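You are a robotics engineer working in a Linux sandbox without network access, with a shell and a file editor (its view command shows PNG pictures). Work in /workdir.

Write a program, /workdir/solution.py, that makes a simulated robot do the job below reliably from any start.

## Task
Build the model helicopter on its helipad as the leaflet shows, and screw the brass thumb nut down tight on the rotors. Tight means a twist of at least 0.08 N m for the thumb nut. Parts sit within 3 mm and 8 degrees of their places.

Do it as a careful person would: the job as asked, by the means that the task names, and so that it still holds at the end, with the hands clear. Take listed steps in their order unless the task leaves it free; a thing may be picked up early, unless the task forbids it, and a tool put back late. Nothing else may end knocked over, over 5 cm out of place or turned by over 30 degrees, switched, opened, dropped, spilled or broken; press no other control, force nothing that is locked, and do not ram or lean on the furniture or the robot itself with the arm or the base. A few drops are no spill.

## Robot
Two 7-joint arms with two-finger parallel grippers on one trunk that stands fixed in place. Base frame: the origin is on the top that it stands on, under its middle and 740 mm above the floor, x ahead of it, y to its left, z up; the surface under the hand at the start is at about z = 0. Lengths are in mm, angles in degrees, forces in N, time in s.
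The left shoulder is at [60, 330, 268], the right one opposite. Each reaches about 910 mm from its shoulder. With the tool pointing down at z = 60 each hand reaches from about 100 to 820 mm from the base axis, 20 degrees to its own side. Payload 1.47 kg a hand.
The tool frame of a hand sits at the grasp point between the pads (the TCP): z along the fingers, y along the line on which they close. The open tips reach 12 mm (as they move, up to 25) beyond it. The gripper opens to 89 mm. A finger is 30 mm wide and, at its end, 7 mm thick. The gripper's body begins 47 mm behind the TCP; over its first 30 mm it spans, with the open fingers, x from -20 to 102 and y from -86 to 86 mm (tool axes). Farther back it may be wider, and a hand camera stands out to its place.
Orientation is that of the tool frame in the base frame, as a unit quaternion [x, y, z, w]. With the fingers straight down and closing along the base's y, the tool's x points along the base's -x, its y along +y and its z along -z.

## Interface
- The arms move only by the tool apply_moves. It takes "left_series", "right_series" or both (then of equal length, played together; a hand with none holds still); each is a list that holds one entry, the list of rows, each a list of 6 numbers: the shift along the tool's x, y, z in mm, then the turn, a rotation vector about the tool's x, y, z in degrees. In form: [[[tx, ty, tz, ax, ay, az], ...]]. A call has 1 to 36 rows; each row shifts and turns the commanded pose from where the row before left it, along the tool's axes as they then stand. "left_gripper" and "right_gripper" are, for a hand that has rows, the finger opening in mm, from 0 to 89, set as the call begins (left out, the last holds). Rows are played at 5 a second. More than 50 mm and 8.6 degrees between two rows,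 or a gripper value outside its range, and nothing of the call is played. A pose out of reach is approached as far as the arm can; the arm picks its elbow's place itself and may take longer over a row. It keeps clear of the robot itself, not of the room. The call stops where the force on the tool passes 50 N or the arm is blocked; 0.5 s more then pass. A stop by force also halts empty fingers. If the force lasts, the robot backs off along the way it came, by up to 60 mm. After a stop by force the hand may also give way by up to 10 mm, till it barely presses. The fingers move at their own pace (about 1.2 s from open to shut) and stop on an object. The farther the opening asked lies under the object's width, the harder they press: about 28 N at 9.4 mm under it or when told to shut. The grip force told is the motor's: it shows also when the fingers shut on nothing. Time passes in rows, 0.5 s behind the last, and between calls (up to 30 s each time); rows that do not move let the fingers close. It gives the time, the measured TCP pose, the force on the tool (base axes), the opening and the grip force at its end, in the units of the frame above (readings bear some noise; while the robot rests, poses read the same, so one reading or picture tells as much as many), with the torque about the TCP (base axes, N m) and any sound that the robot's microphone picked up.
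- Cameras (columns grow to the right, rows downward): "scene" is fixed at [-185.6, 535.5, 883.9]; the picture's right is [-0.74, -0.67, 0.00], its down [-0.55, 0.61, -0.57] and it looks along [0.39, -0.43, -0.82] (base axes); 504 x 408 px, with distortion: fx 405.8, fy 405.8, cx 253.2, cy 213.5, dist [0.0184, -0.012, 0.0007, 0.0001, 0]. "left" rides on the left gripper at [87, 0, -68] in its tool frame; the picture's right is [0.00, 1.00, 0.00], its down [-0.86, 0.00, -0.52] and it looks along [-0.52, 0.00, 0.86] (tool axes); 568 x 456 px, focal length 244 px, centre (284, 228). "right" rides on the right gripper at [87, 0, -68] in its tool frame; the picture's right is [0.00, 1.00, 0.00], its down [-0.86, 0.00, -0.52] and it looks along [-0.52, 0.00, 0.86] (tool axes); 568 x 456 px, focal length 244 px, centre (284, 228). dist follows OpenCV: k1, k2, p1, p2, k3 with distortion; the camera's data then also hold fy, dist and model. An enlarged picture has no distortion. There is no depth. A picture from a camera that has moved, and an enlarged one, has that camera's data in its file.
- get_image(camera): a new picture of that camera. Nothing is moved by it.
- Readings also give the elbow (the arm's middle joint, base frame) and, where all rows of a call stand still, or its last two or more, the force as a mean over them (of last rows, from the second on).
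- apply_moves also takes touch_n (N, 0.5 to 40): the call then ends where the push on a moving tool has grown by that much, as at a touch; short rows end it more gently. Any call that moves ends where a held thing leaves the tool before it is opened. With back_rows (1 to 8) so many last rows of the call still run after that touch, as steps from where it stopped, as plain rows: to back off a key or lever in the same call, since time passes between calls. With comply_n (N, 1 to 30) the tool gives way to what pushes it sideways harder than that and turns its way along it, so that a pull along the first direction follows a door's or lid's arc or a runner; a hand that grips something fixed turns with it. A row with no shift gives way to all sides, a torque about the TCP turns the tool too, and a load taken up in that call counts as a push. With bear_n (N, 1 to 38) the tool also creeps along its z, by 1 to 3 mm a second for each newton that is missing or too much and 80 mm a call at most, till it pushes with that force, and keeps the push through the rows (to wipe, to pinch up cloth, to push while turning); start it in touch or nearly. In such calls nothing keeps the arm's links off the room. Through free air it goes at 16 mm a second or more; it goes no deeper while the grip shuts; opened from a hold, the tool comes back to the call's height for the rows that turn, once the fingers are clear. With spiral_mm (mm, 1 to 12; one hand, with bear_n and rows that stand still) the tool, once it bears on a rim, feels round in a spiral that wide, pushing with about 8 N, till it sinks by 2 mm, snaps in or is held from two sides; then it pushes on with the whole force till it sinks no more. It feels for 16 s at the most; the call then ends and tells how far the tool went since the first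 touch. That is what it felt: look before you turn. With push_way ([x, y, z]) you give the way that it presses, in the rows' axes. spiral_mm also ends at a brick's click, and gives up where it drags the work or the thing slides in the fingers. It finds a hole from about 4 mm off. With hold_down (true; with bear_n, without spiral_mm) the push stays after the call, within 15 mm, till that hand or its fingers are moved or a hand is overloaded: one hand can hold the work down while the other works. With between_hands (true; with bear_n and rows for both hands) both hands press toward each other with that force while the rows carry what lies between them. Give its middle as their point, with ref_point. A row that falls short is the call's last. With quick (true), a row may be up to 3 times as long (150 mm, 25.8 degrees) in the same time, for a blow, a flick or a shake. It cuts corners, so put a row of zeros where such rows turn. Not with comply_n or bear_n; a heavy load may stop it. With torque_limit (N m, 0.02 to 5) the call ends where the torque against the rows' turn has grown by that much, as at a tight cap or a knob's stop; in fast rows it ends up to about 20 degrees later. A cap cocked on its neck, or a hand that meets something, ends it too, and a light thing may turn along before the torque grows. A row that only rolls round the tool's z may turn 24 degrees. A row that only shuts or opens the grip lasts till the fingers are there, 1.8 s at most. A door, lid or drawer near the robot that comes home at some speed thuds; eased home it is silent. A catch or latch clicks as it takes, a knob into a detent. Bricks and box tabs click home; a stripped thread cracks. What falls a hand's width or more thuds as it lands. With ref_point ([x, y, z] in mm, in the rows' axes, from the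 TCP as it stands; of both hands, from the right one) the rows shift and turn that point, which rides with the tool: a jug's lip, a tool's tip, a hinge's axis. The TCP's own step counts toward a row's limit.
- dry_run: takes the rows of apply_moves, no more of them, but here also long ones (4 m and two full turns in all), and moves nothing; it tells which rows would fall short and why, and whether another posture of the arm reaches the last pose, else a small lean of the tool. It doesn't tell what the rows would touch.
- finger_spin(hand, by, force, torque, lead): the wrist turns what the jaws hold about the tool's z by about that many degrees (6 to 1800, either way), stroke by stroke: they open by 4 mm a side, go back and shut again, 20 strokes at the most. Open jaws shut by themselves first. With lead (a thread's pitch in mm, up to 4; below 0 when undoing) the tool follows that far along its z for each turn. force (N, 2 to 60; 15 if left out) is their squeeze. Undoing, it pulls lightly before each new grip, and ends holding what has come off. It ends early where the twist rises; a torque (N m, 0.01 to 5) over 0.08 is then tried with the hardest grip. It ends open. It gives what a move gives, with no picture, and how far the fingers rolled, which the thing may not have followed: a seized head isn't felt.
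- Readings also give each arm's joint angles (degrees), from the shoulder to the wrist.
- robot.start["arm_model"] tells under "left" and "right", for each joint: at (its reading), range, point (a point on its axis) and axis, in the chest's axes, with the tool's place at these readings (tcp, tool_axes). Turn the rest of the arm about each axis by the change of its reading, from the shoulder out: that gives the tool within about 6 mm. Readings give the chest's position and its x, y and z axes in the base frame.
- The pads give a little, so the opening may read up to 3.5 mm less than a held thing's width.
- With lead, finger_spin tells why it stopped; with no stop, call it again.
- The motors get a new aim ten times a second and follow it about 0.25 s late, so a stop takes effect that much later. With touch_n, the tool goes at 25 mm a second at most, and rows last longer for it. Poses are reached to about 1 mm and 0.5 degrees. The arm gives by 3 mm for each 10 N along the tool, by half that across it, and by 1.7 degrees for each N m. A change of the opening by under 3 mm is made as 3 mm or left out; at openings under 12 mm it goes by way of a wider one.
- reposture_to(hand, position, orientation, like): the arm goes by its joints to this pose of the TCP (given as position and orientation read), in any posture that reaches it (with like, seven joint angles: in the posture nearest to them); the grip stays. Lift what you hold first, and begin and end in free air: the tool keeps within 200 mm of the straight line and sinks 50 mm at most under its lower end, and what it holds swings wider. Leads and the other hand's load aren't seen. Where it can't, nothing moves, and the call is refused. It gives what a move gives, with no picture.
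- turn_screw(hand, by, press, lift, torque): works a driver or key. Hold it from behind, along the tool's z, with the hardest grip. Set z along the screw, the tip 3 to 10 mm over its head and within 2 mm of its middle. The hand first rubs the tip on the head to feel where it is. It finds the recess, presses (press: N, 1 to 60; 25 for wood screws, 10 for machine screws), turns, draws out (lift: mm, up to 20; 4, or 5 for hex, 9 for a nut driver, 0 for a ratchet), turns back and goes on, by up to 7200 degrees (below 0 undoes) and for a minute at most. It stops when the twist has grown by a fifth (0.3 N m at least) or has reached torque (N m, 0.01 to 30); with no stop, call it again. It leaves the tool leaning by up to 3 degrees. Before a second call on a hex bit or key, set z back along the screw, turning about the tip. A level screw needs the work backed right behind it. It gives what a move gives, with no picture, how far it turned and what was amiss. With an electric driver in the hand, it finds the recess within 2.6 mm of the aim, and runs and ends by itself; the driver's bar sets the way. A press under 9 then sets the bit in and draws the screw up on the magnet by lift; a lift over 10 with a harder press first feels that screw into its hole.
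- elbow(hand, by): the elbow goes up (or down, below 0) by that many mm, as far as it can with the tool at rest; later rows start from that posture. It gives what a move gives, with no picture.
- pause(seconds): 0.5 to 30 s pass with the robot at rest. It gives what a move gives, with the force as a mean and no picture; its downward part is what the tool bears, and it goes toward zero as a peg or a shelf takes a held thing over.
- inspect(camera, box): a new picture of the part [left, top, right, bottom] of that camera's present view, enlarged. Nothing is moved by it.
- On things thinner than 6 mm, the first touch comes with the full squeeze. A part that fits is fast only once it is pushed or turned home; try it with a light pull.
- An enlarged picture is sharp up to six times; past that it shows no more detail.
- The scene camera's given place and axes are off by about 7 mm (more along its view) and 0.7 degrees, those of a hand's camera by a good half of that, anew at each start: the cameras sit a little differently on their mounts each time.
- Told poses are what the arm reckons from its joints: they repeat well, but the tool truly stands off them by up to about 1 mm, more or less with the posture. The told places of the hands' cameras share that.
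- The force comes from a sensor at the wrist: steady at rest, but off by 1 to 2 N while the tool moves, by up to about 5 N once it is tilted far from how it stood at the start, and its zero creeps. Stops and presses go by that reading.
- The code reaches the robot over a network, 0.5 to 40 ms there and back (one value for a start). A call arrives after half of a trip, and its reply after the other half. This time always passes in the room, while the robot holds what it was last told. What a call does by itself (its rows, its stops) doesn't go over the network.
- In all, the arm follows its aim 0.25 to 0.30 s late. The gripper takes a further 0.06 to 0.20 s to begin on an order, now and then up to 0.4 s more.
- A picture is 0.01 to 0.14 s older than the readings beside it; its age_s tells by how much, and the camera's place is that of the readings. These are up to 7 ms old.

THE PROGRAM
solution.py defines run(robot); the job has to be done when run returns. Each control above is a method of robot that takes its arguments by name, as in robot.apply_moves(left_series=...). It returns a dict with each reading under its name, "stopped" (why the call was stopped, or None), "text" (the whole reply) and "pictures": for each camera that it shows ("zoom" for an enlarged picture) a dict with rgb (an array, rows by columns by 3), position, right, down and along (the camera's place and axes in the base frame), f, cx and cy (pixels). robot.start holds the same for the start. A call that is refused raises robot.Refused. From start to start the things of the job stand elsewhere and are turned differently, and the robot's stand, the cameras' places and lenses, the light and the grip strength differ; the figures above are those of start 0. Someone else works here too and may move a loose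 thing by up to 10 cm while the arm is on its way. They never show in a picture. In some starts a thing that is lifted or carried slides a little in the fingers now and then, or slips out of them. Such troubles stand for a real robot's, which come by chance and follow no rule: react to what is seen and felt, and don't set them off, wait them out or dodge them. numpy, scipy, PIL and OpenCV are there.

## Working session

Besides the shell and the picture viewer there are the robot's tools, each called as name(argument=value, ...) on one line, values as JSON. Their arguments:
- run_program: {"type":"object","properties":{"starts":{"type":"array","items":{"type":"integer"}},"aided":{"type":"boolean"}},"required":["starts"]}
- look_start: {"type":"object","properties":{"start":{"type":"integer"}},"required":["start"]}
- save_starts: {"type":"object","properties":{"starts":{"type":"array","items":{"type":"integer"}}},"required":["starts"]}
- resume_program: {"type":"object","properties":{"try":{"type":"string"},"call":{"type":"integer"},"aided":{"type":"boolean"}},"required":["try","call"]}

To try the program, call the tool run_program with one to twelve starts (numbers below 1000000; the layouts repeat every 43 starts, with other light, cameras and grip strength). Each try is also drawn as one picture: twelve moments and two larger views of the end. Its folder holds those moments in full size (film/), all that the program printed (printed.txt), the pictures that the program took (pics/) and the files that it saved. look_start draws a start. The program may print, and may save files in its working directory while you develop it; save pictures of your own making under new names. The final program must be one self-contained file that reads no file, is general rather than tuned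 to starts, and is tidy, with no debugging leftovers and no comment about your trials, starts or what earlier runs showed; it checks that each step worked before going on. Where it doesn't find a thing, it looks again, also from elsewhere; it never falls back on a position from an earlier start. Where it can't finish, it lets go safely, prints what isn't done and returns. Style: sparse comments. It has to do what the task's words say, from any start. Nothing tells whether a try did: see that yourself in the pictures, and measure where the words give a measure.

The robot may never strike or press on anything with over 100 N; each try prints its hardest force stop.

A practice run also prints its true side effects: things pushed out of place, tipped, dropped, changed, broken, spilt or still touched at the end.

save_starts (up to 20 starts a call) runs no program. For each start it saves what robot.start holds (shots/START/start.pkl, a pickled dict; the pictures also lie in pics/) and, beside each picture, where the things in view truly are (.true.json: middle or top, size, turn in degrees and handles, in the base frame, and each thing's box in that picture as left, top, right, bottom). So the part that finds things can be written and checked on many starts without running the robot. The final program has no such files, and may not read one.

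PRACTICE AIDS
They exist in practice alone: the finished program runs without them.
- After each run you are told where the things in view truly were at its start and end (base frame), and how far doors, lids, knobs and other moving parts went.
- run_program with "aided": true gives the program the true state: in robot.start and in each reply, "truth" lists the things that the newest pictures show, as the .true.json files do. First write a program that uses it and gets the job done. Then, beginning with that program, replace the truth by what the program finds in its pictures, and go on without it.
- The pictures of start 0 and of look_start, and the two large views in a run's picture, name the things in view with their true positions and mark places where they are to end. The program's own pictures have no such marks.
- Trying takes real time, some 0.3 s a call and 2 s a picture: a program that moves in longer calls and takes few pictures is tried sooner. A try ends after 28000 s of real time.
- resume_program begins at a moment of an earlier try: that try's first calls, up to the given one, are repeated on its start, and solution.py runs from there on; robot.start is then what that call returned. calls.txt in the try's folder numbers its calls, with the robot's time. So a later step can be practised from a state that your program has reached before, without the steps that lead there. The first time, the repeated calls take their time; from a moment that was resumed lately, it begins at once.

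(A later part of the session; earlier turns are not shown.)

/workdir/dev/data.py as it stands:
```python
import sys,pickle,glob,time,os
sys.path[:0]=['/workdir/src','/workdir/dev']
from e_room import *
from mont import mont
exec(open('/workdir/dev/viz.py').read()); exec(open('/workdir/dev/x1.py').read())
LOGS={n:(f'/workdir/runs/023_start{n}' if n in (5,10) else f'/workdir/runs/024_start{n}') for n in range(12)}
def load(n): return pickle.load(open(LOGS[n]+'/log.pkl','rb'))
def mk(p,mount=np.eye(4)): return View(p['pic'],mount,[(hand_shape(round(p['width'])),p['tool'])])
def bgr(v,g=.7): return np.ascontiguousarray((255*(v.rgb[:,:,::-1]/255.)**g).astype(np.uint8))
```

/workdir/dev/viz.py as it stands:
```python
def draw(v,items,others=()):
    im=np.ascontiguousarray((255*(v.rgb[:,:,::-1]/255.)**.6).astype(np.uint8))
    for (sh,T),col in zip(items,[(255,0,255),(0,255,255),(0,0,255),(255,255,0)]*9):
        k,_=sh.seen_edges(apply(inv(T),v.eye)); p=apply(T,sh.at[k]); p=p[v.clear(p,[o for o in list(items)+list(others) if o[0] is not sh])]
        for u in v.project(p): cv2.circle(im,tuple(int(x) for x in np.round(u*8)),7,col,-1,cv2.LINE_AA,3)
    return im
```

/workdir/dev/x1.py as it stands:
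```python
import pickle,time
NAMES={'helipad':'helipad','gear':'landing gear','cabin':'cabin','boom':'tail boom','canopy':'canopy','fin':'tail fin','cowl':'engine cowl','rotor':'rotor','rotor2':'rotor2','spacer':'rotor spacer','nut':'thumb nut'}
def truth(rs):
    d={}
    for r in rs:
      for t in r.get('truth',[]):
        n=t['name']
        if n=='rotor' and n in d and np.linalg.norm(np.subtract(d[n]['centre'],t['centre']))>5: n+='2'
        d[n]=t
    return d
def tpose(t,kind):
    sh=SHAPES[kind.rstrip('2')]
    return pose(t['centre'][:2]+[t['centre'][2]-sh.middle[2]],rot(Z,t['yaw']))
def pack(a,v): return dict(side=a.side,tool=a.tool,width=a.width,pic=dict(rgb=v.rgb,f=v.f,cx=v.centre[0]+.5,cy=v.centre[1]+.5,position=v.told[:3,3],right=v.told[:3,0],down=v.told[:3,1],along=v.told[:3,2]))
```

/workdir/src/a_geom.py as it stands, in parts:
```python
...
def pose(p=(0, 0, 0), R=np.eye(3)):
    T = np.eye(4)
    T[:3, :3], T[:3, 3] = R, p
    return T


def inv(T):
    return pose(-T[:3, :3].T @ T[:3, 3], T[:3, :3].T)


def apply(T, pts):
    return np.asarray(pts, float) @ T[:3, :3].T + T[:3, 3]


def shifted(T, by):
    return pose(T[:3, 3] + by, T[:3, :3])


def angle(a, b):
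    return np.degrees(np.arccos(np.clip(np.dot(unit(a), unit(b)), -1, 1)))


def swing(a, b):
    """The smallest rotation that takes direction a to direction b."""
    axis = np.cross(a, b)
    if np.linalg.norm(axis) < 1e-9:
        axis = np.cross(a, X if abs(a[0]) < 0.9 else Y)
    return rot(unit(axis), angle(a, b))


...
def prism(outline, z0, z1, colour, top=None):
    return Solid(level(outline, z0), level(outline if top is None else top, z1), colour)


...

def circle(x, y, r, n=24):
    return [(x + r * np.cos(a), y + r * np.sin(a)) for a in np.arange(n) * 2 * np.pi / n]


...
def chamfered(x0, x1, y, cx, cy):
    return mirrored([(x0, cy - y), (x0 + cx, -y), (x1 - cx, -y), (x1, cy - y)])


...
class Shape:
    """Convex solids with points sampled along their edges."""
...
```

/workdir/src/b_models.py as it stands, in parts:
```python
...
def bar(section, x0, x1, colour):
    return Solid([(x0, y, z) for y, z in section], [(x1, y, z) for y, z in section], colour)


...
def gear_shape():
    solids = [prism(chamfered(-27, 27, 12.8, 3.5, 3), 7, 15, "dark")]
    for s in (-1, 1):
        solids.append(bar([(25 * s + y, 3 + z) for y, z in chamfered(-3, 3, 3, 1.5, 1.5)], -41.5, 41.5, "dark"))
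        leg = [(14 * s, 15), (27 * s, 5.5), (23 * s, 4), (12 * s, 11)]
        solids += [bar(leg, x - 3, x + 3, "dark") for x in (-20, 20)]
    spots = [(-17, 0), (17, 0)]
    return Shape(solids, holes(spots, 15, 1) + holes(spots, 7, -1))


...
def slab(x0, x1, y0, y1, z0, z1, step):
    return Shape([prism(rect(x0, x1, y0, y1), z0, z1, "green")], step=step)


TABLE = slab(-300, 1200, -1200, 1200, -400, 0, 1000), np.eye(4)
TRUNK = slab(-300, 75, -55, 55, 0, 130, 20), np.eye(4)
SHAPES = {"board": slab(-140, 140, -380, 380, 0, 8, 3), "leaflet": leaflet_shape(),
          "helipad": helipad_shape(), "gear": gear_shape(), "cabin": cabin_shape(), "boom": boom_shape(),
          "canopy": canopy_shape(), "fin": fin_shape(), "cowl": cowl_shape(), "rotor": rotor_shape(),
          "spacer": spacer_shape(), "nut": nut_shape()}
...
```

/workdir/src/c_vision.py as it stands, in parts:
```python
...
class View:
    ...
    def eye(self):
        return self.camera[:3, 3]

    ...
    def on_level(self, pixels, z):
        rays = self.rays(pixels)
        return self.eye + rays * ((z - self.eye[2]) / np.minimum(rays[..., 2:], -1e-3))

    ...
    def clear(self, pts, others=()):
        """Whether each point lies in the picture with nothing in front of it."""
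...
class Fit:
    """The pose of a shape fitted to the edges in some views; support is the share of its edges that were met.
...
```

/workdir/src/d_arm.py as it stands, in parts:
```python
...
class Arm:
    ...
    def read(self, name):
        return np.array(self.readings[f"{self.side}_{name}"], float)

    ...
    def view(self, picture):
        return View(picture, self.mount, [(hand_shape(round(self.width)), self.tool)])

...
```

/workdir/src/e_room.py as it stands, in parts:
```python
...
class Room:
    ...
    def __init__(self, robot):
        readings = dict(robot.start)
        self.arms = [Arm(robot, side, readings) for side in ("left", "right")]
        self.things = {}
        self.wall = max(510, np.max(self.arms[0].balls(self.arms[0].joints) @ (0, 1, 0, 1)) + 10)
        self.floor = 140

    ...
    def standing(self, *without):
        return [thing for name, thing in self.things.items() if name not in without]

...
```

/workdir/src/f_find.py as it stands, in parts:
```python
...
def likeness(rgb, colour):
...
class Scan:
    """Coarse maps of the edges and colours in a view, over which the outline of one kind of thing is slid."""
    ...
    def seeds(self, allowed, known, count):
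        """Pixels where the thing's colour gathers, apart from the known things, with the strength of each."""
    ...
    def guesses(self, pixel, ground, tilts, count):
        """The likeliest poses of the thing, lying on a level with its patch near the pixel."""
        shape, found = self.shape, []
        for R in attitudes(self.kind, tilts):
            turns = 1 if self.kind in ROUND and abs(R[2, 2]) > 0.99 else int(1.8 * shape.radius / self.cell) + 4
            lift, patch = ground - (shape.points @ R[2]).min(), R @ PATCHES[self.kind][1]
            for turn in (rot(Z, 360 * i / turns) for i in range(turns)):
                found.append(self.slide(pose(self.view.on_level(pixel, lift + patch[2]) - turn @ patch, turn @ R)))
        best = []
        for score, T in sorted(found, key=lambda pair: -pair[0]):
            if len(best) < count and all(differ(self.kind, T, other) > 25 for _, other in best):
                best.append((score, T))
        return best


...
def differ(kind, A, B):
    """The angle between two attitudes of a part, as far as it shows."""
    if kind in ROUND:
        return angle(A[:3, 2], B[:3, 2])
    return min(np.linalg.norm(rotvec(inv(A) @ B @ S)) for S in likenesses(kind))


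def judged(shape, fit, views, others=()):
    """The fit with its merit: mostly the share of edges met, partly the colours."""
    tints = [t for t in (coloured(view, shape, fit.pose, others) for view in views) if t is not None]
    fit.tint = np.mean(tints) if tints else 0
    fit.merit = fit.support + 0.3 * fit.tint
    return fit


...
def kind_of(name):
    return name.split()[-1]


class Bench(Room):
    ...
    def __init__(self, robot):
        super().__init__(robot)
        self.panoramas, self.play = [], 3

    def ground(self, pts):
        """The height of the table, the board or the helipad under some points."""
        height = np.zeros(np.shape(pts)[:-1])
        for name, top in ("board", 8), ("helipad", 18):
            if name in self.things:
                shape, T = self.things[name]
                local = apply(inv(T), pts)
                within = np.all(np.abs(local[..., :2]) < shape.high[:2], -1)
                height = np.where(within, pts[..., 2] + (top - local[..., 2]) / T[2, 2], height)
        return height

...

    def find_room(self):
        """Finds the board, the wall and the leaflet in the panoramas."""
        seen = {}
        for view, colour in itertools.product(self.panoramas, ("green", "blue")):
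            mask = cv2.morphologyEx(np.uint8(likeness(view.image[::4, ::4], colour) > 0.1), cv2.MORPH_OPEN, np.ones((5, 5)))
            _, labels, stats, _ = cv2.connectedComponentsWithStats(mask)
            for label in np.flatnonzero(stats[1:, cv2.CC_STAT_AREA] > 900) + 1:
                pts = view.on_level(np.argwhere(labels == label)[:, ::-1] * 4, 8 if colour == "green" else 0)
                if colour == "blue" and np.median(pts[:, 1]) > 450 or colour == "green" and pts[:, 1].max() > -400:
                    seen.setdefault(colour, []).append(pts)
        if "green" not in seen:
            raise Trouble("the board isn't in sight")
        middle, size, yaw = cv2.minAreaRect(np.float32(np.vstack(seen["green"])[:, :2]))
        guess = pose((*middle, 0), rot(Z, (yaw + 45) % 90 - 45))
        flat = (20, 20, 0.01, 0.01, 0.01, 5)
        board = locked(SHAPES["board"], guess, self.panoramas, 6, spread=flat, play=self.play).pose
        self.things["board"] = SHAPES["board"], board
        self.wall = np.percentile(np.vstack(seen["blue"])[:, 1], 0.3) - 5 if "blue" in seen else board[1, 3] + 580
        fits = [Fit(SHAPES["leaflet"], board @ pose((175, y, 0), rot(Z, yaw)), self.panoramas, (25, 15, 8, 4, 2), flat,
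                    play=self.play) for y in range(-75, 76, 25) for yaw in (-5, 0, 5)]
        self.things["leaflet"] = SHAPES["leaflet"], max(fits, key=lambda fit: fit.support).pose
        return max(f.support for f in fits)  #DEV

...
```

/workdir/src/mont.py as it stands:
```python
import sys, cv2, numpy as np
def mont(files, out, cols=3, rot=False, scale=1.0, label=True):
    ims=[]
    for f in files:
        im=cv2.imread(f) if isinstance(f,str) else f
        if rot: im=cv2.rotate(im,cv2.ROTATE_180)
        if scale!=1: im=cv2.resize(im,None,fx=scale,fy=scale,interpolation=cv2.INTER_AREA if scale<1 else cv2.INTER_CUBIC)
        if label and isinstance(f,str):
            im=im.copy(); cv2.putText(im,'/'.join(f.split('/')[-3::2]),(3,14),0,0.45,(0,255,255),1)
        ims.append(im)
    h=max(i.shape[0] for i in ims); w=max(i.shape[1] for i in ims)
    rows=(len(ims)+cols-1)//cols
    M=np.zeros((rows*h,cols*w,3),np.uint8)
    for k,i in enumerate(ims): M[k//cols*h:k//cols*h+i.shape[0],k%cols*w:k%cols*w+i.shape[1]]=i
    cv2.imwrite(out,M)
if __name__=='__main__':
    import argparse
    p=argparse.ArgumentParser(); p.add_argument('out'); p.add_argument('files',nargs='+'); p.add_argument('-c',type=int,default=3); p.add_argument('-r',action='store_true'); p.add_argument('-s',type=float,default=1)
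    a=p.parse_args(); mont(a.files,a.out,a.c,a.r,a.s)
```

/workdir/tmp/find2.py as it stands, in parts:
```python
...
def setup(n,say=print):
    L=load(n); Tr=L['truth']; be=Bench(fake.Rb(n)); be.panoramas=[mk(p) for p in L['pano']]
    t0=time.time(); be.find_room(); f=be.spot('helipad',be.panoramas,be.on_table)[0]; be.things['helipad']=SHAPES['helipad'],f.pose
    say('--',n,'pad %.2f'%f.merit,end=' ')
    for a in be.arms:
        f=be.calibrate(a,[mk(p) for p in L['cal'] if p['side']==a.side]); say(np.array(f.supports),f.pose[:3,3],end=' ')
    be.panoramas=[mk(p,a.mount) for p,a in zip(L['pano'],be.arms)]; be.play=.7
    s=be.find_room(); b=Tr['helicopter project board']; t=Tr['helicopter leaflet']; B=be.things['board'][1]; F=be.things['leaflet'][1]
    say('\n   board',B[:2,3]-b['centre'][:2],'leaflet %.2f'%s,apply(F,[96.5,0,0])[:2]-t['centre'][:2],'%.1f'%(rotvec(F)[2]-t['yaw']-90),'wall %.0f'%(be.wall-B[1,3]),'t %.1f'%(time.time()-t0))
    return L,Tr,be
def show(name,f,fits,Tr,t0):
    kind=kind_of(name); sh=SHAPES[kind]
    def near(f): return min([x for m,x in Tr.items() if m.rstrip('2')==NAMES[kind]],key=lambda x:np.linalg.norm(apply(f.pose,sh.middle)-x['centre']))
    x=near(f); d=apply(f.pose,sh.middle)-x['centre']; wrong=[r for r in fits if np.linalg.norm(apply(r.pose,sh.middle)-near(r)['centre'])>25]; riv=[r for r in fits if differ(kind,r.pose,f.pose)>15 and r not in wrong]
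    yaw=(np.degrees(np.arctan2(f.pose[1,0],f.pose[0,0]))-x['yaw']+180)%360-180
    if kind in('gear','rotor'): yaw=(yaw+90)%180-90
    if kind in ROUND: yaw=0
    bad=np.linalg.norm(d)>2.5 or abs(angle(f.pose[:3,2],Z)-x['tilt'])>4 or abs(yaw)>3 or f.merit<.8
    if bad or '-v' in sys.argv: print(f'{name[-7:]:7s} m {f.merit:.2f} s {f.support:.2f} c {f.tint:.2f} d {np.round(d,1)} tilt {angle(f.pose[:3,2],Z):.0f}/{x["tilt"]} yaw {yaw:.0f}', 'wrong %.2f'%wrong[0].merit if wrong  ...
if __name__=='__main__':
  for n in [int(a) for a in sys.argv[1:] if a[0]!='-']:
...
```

View /workdir/tmp/a.png

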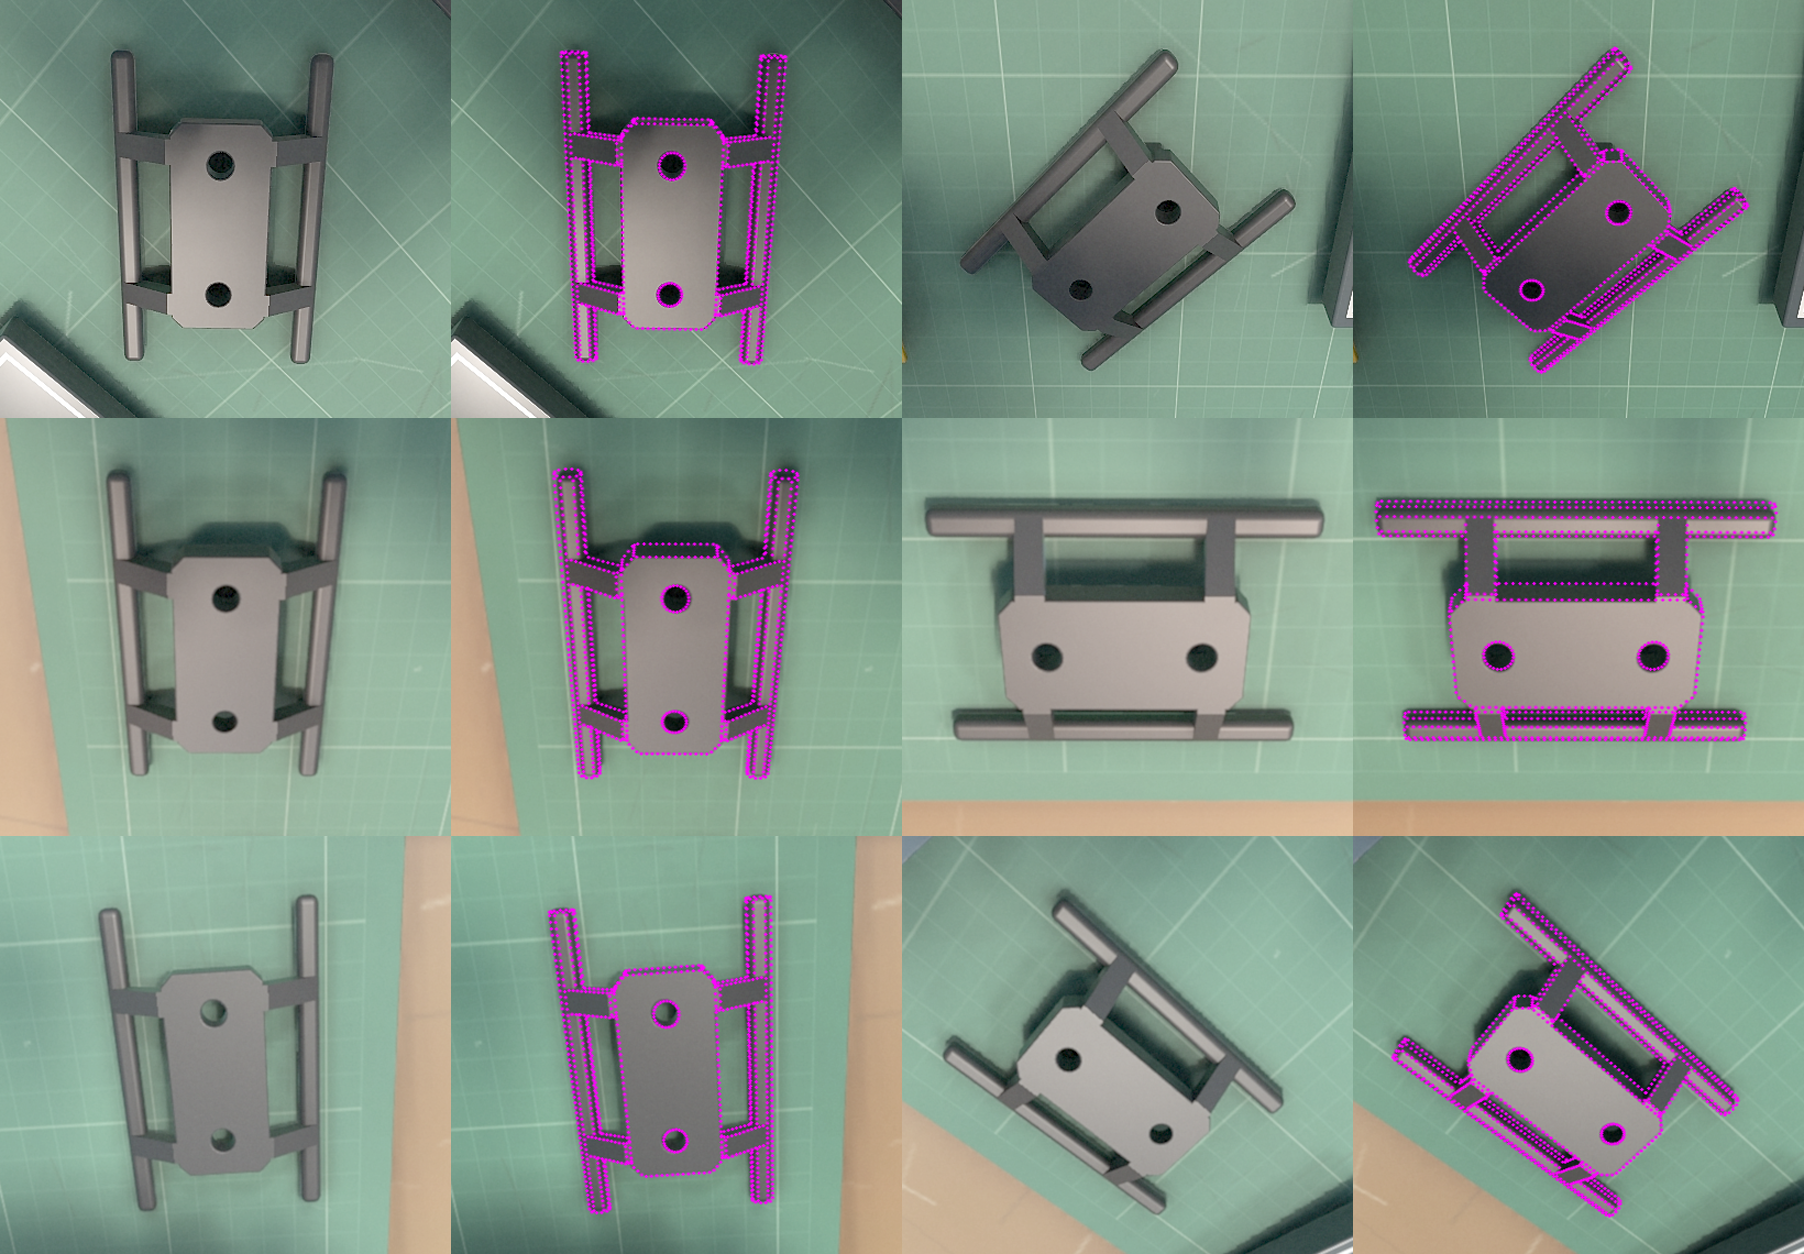

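```bash
cd /workdir && python3 - <<'EOF'
s=open('src/b_models.py').read()
s=s.replace('''    for s in (-1, 1):
        solids.append(bar([(25 * s + y, 3 + z) for y, z in chamfered(-3, 3, 3, 1.5, 1.5)], -41.5, 41.5, "dark"))
''','''    skid = [(y + np.sign(y), z + np.sign(z)) for y, z in circle(0, 0, 2, 18, 0.25)]
    for s in (-1, 1):
        solids.append(bar([(25 * s + y, 3 + z) for y, z in skid], -41.6, 41.6, "dark"))
''')
s=s.replace('''TRUNK = slab(-300, 75, -55, 55, 0, 130, 20), np.eye(4)
''','''TRUNK = slab(-300, 75, -55, 55, 0, 130, 20), np.eye(4)
PLINTH = Shape([prism(circle(0, 0, 74, 12), 0, 25, "grey"), prism(circle(0, 0, 52, 12), 25, 200, "grey")], step=12)
''')
open('src/b_models.py','w').write(s)
s=open('src/a_geom.py').read()
s=s.replace('''def circle(x, y, r, n=24):
    return [(x + r * np.cos(a), y + r * np.sin(a)) for a in np.arange(n) * 2 * np.pi / n]''','''def circle(x, y, r, n=24, phase=0):
    return [(x + r * np.cos(a), y + r * np.sin(a)) for a in (np.arange(n) + phase) * 2 * np.pi / n]''')
open('src/a_geom.py','w').write(s)
s=open('src/b_models.py').read().replace("circle(0, 0, 2, 18, 0.25)","circle(0, 0, 2, 20, 0.5)"); open('src/b_models.py','w').write(s)

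s=open('src/f_find.py').read()
a=s.index('    def ground(self'); b=s.index('    def find_room(')
s=s[:a]+'''    def ground(self, pts, inset=0):
        """The height of the table, the board or the helipad under some points."""
        height = np.zeros(np.shape(pts)[:-1])
        for name, top in ("board", 8), ("helipad", 18):
            if name in self.things:
                shape, T = self.things[name]
                local = apply(inv(T), pts)
                within = np.all(np.abs(local[..., :2]) < shape.high[:2] - inset, -1)
                height = np.where(within, pts[..., 2] + (top - local[..., 2]) / T[2, 2], height)
        return height

    def clearance(self, shape, T, inset=0):
        pts = apply(T, shape.probes)
        return np.min(pts[:, 2] - self.ground(pts, inset))

    def on_table(self, pts):
        x, y = pts[..., 0], pts[..., 1]
        return (x > 0) & (x < 750) & (y < self.wall - 4) & (y > self.things["board"][1][1, 3] - 590)

    def resting(self, shape, fit, views, known):
        """The fit made anew with the thing lying on the ground, and flat on it if the views allow that."""
        T, loose = fit.pose, 0.02 if len(views) == 1 or self.play > 1 else 1.0
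        middle = apply(T, shape.middle)
        ray = middle - min(views, key=lambda view: -view.clear(apply(T, shape.probes)).sum()).eye
        upright = swing(T[:3, 2], Z)
        flat = pose(middle - upright @ middle, upright) @ T
        options = [(T, (3, 3, 0.3 + loose, 5, 5, 5), 0)] + [(flat, (3, 3, 0.05, 0.05, 0.05, 5), 0.05)] * (T[2, 2] > 0.85)
        fits = []
        for guess, spread, bonus in options:
            guess = shifted(guess, -ray / ray[2] * np.clip(self.clearance(shape, guess, 2), -14, 14))
            refit = Fit(shape, guess, views, (3, 2, 1.5, 1.2), spread, others=known, play=self.play + 0.3)
            fits.append(judged(shape, refit, views, known, bonus))
        best = max(fits, key=lambda refit: refit.merit)
        return best if best.merit > fit.merit - 0.15 else judged(shape, fit, views, known, -0.15)

    def spot(self, name, views, allowed, toppled, seeds=3, guesses=()):
        """Fits of a thing at the likely places in some views, the best first."""
        kind, shape = kind_of(name), SHAPES[kind_of(name)]
        known, guesses = self.standing(name, "board") + self.plinths, list(guesses)
        scans = [Scan(view, kind) for view in views]
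        places = [(*seed, scan) for scan in scans for seed in scan.seeds(allowed, known, seeds)]
        for strength, pixel, scan in places:
            if strength > 0.1 * max(place[0] for place in places):
                ground = 8 if kind == "helipad" else float(self.ground(scan.view.on_level(pixel, 12)))
                guesses += scan.guesses(pixel, ground, (0,), 2)
                guesses += scan.guesses(pixel, ground, (25, 50, 90, 180), 5) if toppled else []
        fits = [judged(shape, Fit(shape, T, views, (8, 5, 3, 2, 1.5, 1.2), (10, 10, 4, 8, 8, 10), others=known,
                                  play=self.play), views, known) for T in guesses]
        fits.sort(key=lambda fit: -fit.merit)
        if kind != "helipad":
            fits = [self.resting(shape, fit, views, known) for fit in fits[:6]]
        return sorted(fits, key=lambda fit: -fit.merit)

    def find_parts(self, names):
        """Finds loose parts in the panoramas: first those that plainly stand upright, then the rest."""
        for name in names:
            self.things.pop(name, None)
        for toppled, needed in (False, 0.88), (True, 0.6):
            for name in sorted(names, key=lambda name: -SHAPES[kind_of(name)].radius):
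                if name not in self.things:
                    fits = self.spot(name, self.panoramas, self.on_table, toppled, 3 + toppled)
                    self.leads[name] = [fit.pose for fit in fits if fit.merit > 0.55]
                    self.last[name] = fits  #DEV
                    if fits and fits[0].merit > needed:
                        self.things[name] = SHAPES[kind_of(name)], fits[0].pose

    def measure(self, name, views, guess):
        """The best fit of a part near a guess in close views, or None."""
        shape = SHAPES[kind_of(name)]
        middle = apply(guess, shape.middle)

        def near(pts):
            return np.linalg.norm((pts - middle)[..., :2], axis=-1) < shape.radius + 25

        fits = self.spot(name, views, near, False, 1, [guess])
        if not (fits and fits[0].merit > 0.95 and fits[0].pose[2, 2] > 0.9999):
            fits = self.spot(name, views, near, True, 2 if len(views) < 3 else 1, [guess])
        self.last[name] = fits  #DEV
        return fits[0] if fits and fits[0].merit > 0.7 else None

'''+s[b:]
s=s.replace("self.panoramas, self.play = [], 3","self.panoramas, self.leads, self.play = [], {}, 3\n        self.last = {}  #DEV")
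s=s.replace('''def judged(shape, fit, views, others=()):''','''def judged(shape, fit, views, others=(), bonus=0):''').replace("fit.merit = fit.support + 0.3 * fit.tint","fit.merit = fit.support + 0.3 * fit.tint + bonus")
s=s.replace('''            if len(best) < count and all(differ(self.kind, T, other) > 25 for _, other in best):
                best.append((score, T))''','''            if len(best) < count and all(differ(self.kind, T, other) > 25 for other in best):
                best.append(T)''').replace("for score, T in sorted(found","for _, T in sorted(found")
s=s.replace("(T[2, 2] > 0.85)","int(T[2, 2] > 0.85)")
open('src/f_find.py','w').write(s)
s=open('src/e_room.py').read()
s=s.replace("        self.things = {}\n","        self.things, self.plinths = {}, [(PLINTH, pose(arm.base * (1, 1, 0))) for arm in self.arms]\n")
open('src/e_room.py','w').write(s)
s=open('tmp/find2.py').read()
s=s.replace("be.on_table)[0]","be.on_table,False)[0]")
s=s[:s.index("if __name__")]+'''ALL=('cabin','gear','boom','rotor','second rotor','cowl','canopy','fin','nut','spacer')
if __name__=='__main__':
  for n in [int(a) for a in sys.argv[1:] if a[0]!='-']:
    L,Tr,be=setup(n,lambda *a,**k:0); t0=time.time(); be.find_parts(ALL); print('--',n,'t %.0f'%(time.time()-t0))
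    for name in ALL:
        if name not in be.things: print(name,'none'); continue
        show(name,be.last[name][0],be.last[name],Tr,time.time(),6,8)
    pickle.dump(([a.mount for a in be.arms],{k:v[1] for k,v in be.things.items()},be.wall),open(f'tmp/st{n}.pkl','wb'))
    print('  close'); be.play=.4
    for name in ALL:
        if name not in be.things: continue
        t0=time.time(); k=kind_of(name); T=be.things[name][1]
        if k=='rotor': k=min(('rotor','rotor2'),key=lambda m:np.linalg.norm(Tr[m]['centre']-T[:3,3]))
        vs=[mk(p,be.arms[p['side']=='right'].mount) for p in L['close'][k]]
        f=be.measure(name,vs,T); show(name,be.last[name][0],be.last[name],Tr,t0,2,2.5)
'''
s=s.replace("def show(name,f,fits,Tr,t0):","def show(name,f,fits,Tr,t0,dd=2.5,da=4):").replace("np.linalg.norm(d)>2.5 or abs(angle(f.pose[:3,2],Z)-x['tilt'])>4 or abs(yaw)>3 or f.merit<.8","np.linalg.norm(d)>dd or abs(angle(f.pose[:3,2],Z)-x['tilt'])>da or abs(yaw)>da or f.merit<.88 or (wrong and wrong[0].merit>f.merit-.15) or (riv and riv[0].merit>f.merit-.08)")
open('tmp/find2.py','w').write(s)
EOF
export OMP_NUM_THREADS=1 OPENBLAS_NUM_THREADS=1; python3 tmp/find2.py 0 1 2 3 4 5 > tmp/o1 2>&1 & python3 tmp/find2.py 6 7 8 9 10 11 > tmp/o2 2>&1; wait; cat tmp/o1 tmp/o2
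```

```text
-- 0 t 14
rotor   m 1.00 s 0.72 c 0.74 d [ 0.4 -1.7  0. ] tilt 0/0 yaw -0 wrong 0.33 rival 0.97 t 0.0
fin     m 0.80 s 0.68 c 0.41 d [-0.9 -0.9 -0.1] tilt 80/80 yaw -2  rival 0.62 t 0.0
  close
canopy  m 1.08 s 0.80 c 0.75 d [-2.  -1.4 -0.5] tilt 0/0 yaw -0  rival 0.62 t 0.7
spacer  m 0.99 s 0.82 c 0.57 d [-1.1 -2.4 -4.5] tilt 178/0 yaw 0 wrong 0.83 rival 0.99 t 1.0
-- 1 t 10
  close
spacer  m 0.94 s 0.75 c 0.63 d [-1.5  0.1 -5. ] tilt 178/0 yaw 0  rival 0.93 t 1.1
-- 2 t 10
  close
-- 3 t 10
  close
rotor   m 1.11 s 0.85 c 0.69 d [-1.7  1.2  0. ] tilt 0/0 yaw 0 wrong 0.32  t 0.6
d rotor m 1.10 s 0.85 c 0.68 d [-1.9  1.2  0. ] tilt 0/0 yaw 0 wrong 0.33  t 0.7
canopy  m 1.12 s 0.88 c 0.61 d [-2.1  1.9 -0.5] tilt 0/0 yaw 0  rival 0.56 t 0.6
spacer  m 0.99 s 0.85 c 0.47 d [-1.6 -0.5 -1.7] tilt 36/34 yaw 0   t 1.2
-- 4 t 11
rotor   m 1.13 s 0.82 c 0.84 d [-0.6 -1.3 -0. ] tilt 0/0 yaw -0 wrong 0.39 rival 1.07 t 0.0
  close
cabin   m 1.15 s 0.87 c 0.76 d [-1.4  1.6  0. ] tilt 0/0 yaw 0  rival 0.72 t 1.4
-- 5 t 17
rotor   m 1.13 s 0.83 c 0.83 d [ 1.5 -1.   0. ] tilt 0/0 yaw -0  rival 1.12 t 0.0
spacer  m 0.86 s 0.72 c 0.50 d [ 0.8 -2.1  1. ] tilt 90/90 yaw 0 wrong 0.78 rival 0.72 t 0.0
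  close
spacer  m 0.91 s 0.74 c 0.55 d [ 0.2 -1.1  0.4] tilt 91/90 yaw 0  rival 0.89 t 0.9
-- 6 t 19
gear    m 0.87 s 0.67 c 0.51 d [-0.4  0.7 -0.5] tilt 0/0 yaw -1 wrong 0.64  t 0.0
  close
-- 7 t 10
rotor   m 1.09 s 0.80 c 0.79 d [-4.4  0.3 -0. ] tilt 0/0 yaw -1 wrong 0.29 rival 1.06 t 0.0
  close
rotor   m 1.01 s 0.73 c 0.77 d [-2.3  0.6  0. ] tilt 0/0 yaw -1 wrong 0.26  t 0.6
-- 8 t 10
  close
-- 9 t 14
d rotor m 0.88 s 0.58 c 0.82 d [-0.1 -0.7  0. ] tilt 0/0 yaw -0  rival 0.82 t 0.0
  close
gear    m 0.96 s 0.79 c 0.39 d [-1.4 -1.6 -0.5] tilt 0/0 yaw 0  rival 0.37 t 0.8
-- 10 t 19
d rotor m 0.82 s 0.66 c 0.52 d [ 4.2 -1.9 -0.1] tilt 93/90 yaw -0  rival 0.78 t 0.0
canopy  m 0.88 s 0.70 c 0.43 d [-2.2 -1.5 -0.5] tilt 0/0 yaw -1   t 0.0
  close
gear    m 1.12 s 0.83 c 0.80 d [-1.2 -1.5 -0.5] tilt 0/0 yaw -0  rival 0.44 t 0.9
boom    m 1.13 s 0.87 c 0.71 d [-1.7 -1.1 -3. ] tilt 0/0 yaw -0 wrong 0.49  t 0.8
d rotor m 1.01 s 0.83 c 0.59 d [ 4.3 -1.2  0.3] tilt 91/90 yaw -0  rival 0.79 t 2.6
fin     m 1.16 s 0.85 c 0.86 d [-1.8 -1.1 -0.5] tilt 0/0 yaw -0  rival 0.85 t 0.6
spacer  m 0.96 s 0.72 c 0.64 d [-1.7 -1.3 -0. ] tilt 0/0 yaw 0   t 0.2
-- 11 t 10
  close
```

```bash
cd /workdir && cat > tmp/a.py <<'EOF'
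import sys; sys.path.insert(0,'/workdir/dev'); sys.path.insert(0,'/workdir/tmp')
from data import *
from f_find import *
np.set_printoptions(precision=1,suppress=True,linewidth=200)
for n in range(12):
    L=load(n); M,th,w=pickle.load(open(f'tmp/st{n}.pkl','rb'))
    v=mk(L['pano'][0],M[0]); m=np.uint8(likeness(v.image,'wood')>.2)
    px=np.moveaxis(np.indices(m.shape)[::-1],0,-1); q=apply(inv(th['board']),v.on_level(px,11))
    m&=(np.abs(q[...,0])<132)&(np.abs(q[...,1])<372)&(q[...,0]>50)
    k,lab,st,_=cv2.connectedComponentsWithStats(m)
    print(n,[(q[lab==i].min(0)[:2],q[lab==i].max(0)[:2]) for i in range(1,k) if st[i,4]>250])
EOF
python3 tmp/a.py | sed 's/array//g'
```

```text
0 [(([ 50. , -56.3]), ([ 58.4, -27.8])), (([54.4, -7.3]), ([87.8, 71.2])), (([ 67.6, 211. ]), ([106.6, 246.8]))]
1 [(([50.1, 92.8]), ([ 75.3, 136.6])), (([53.1, 81.6]), ([ 79. , 105.9])), (([ 81.4, 210.2]), ([107.6, 218.9])), (([ 81.3, 295.1]), ([107.5, 303.8]))]
2 [(([ 81. , 296.3]), ([107.2, 305. ])), (([ 91. , 211.6]), ([107.5, 220.7]))]
3 [(([ 60.2, -68.5]), ([72.3, 11. ])), (([60.2, 30.5]), ([ 72.3, 110. ])), (([ 82.1, 211.6]), ([107.8, 220.9])), (([ 91.2, 271.1]), ([100.5, 296.7]))]
4 [(([ 82.5, 211.5]), ([108.8, 220.4])), (([ 82.8, 296.2]), ([108.4, 305.3]))]
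5 [(([ 82. , 210.9]), ([107.7, 219.2])), (([ 81.9, 295.9]), ([108.2, 304.5])), (([ 98.9, -72.9]), ([132. , -18.7]))]
6 [(([ 81., 210.]), ([107.9, 219.1])), (([ 80.6, 294.8]), ([107.6, 308.3])), (([92. , 24.9]), ([110.3, 105.2]))]
7 [(([ 81.7, 295.4]), ([108.7, 305.7])), (([ 81.6, 210.5]), ([108.2, 219.2]))]
8 [(([ 83.1, 211.2]), ([109.4, 220.1])), (([ 82.6, 295.4]), ([110.2, 305.2]))]
9 [(([ 50. , 294.6]), ([ 70.6, 371.5])), (([  70.8, -211.7]), ([ 120.7, -142.3])), (([ 80.8, 295.3]), ([107.7, 304.7])), (([ 81. , 210.1]), ([107.9, 219.5])), (([ 86.1, -29.1]), ([108.7, 151.2]))]
10 []
11 [(([ 83.3, 211.5]), ([109.3, 219.8])), (([ 83.1, 296.8]), ([109.1, 305.3]))]
```

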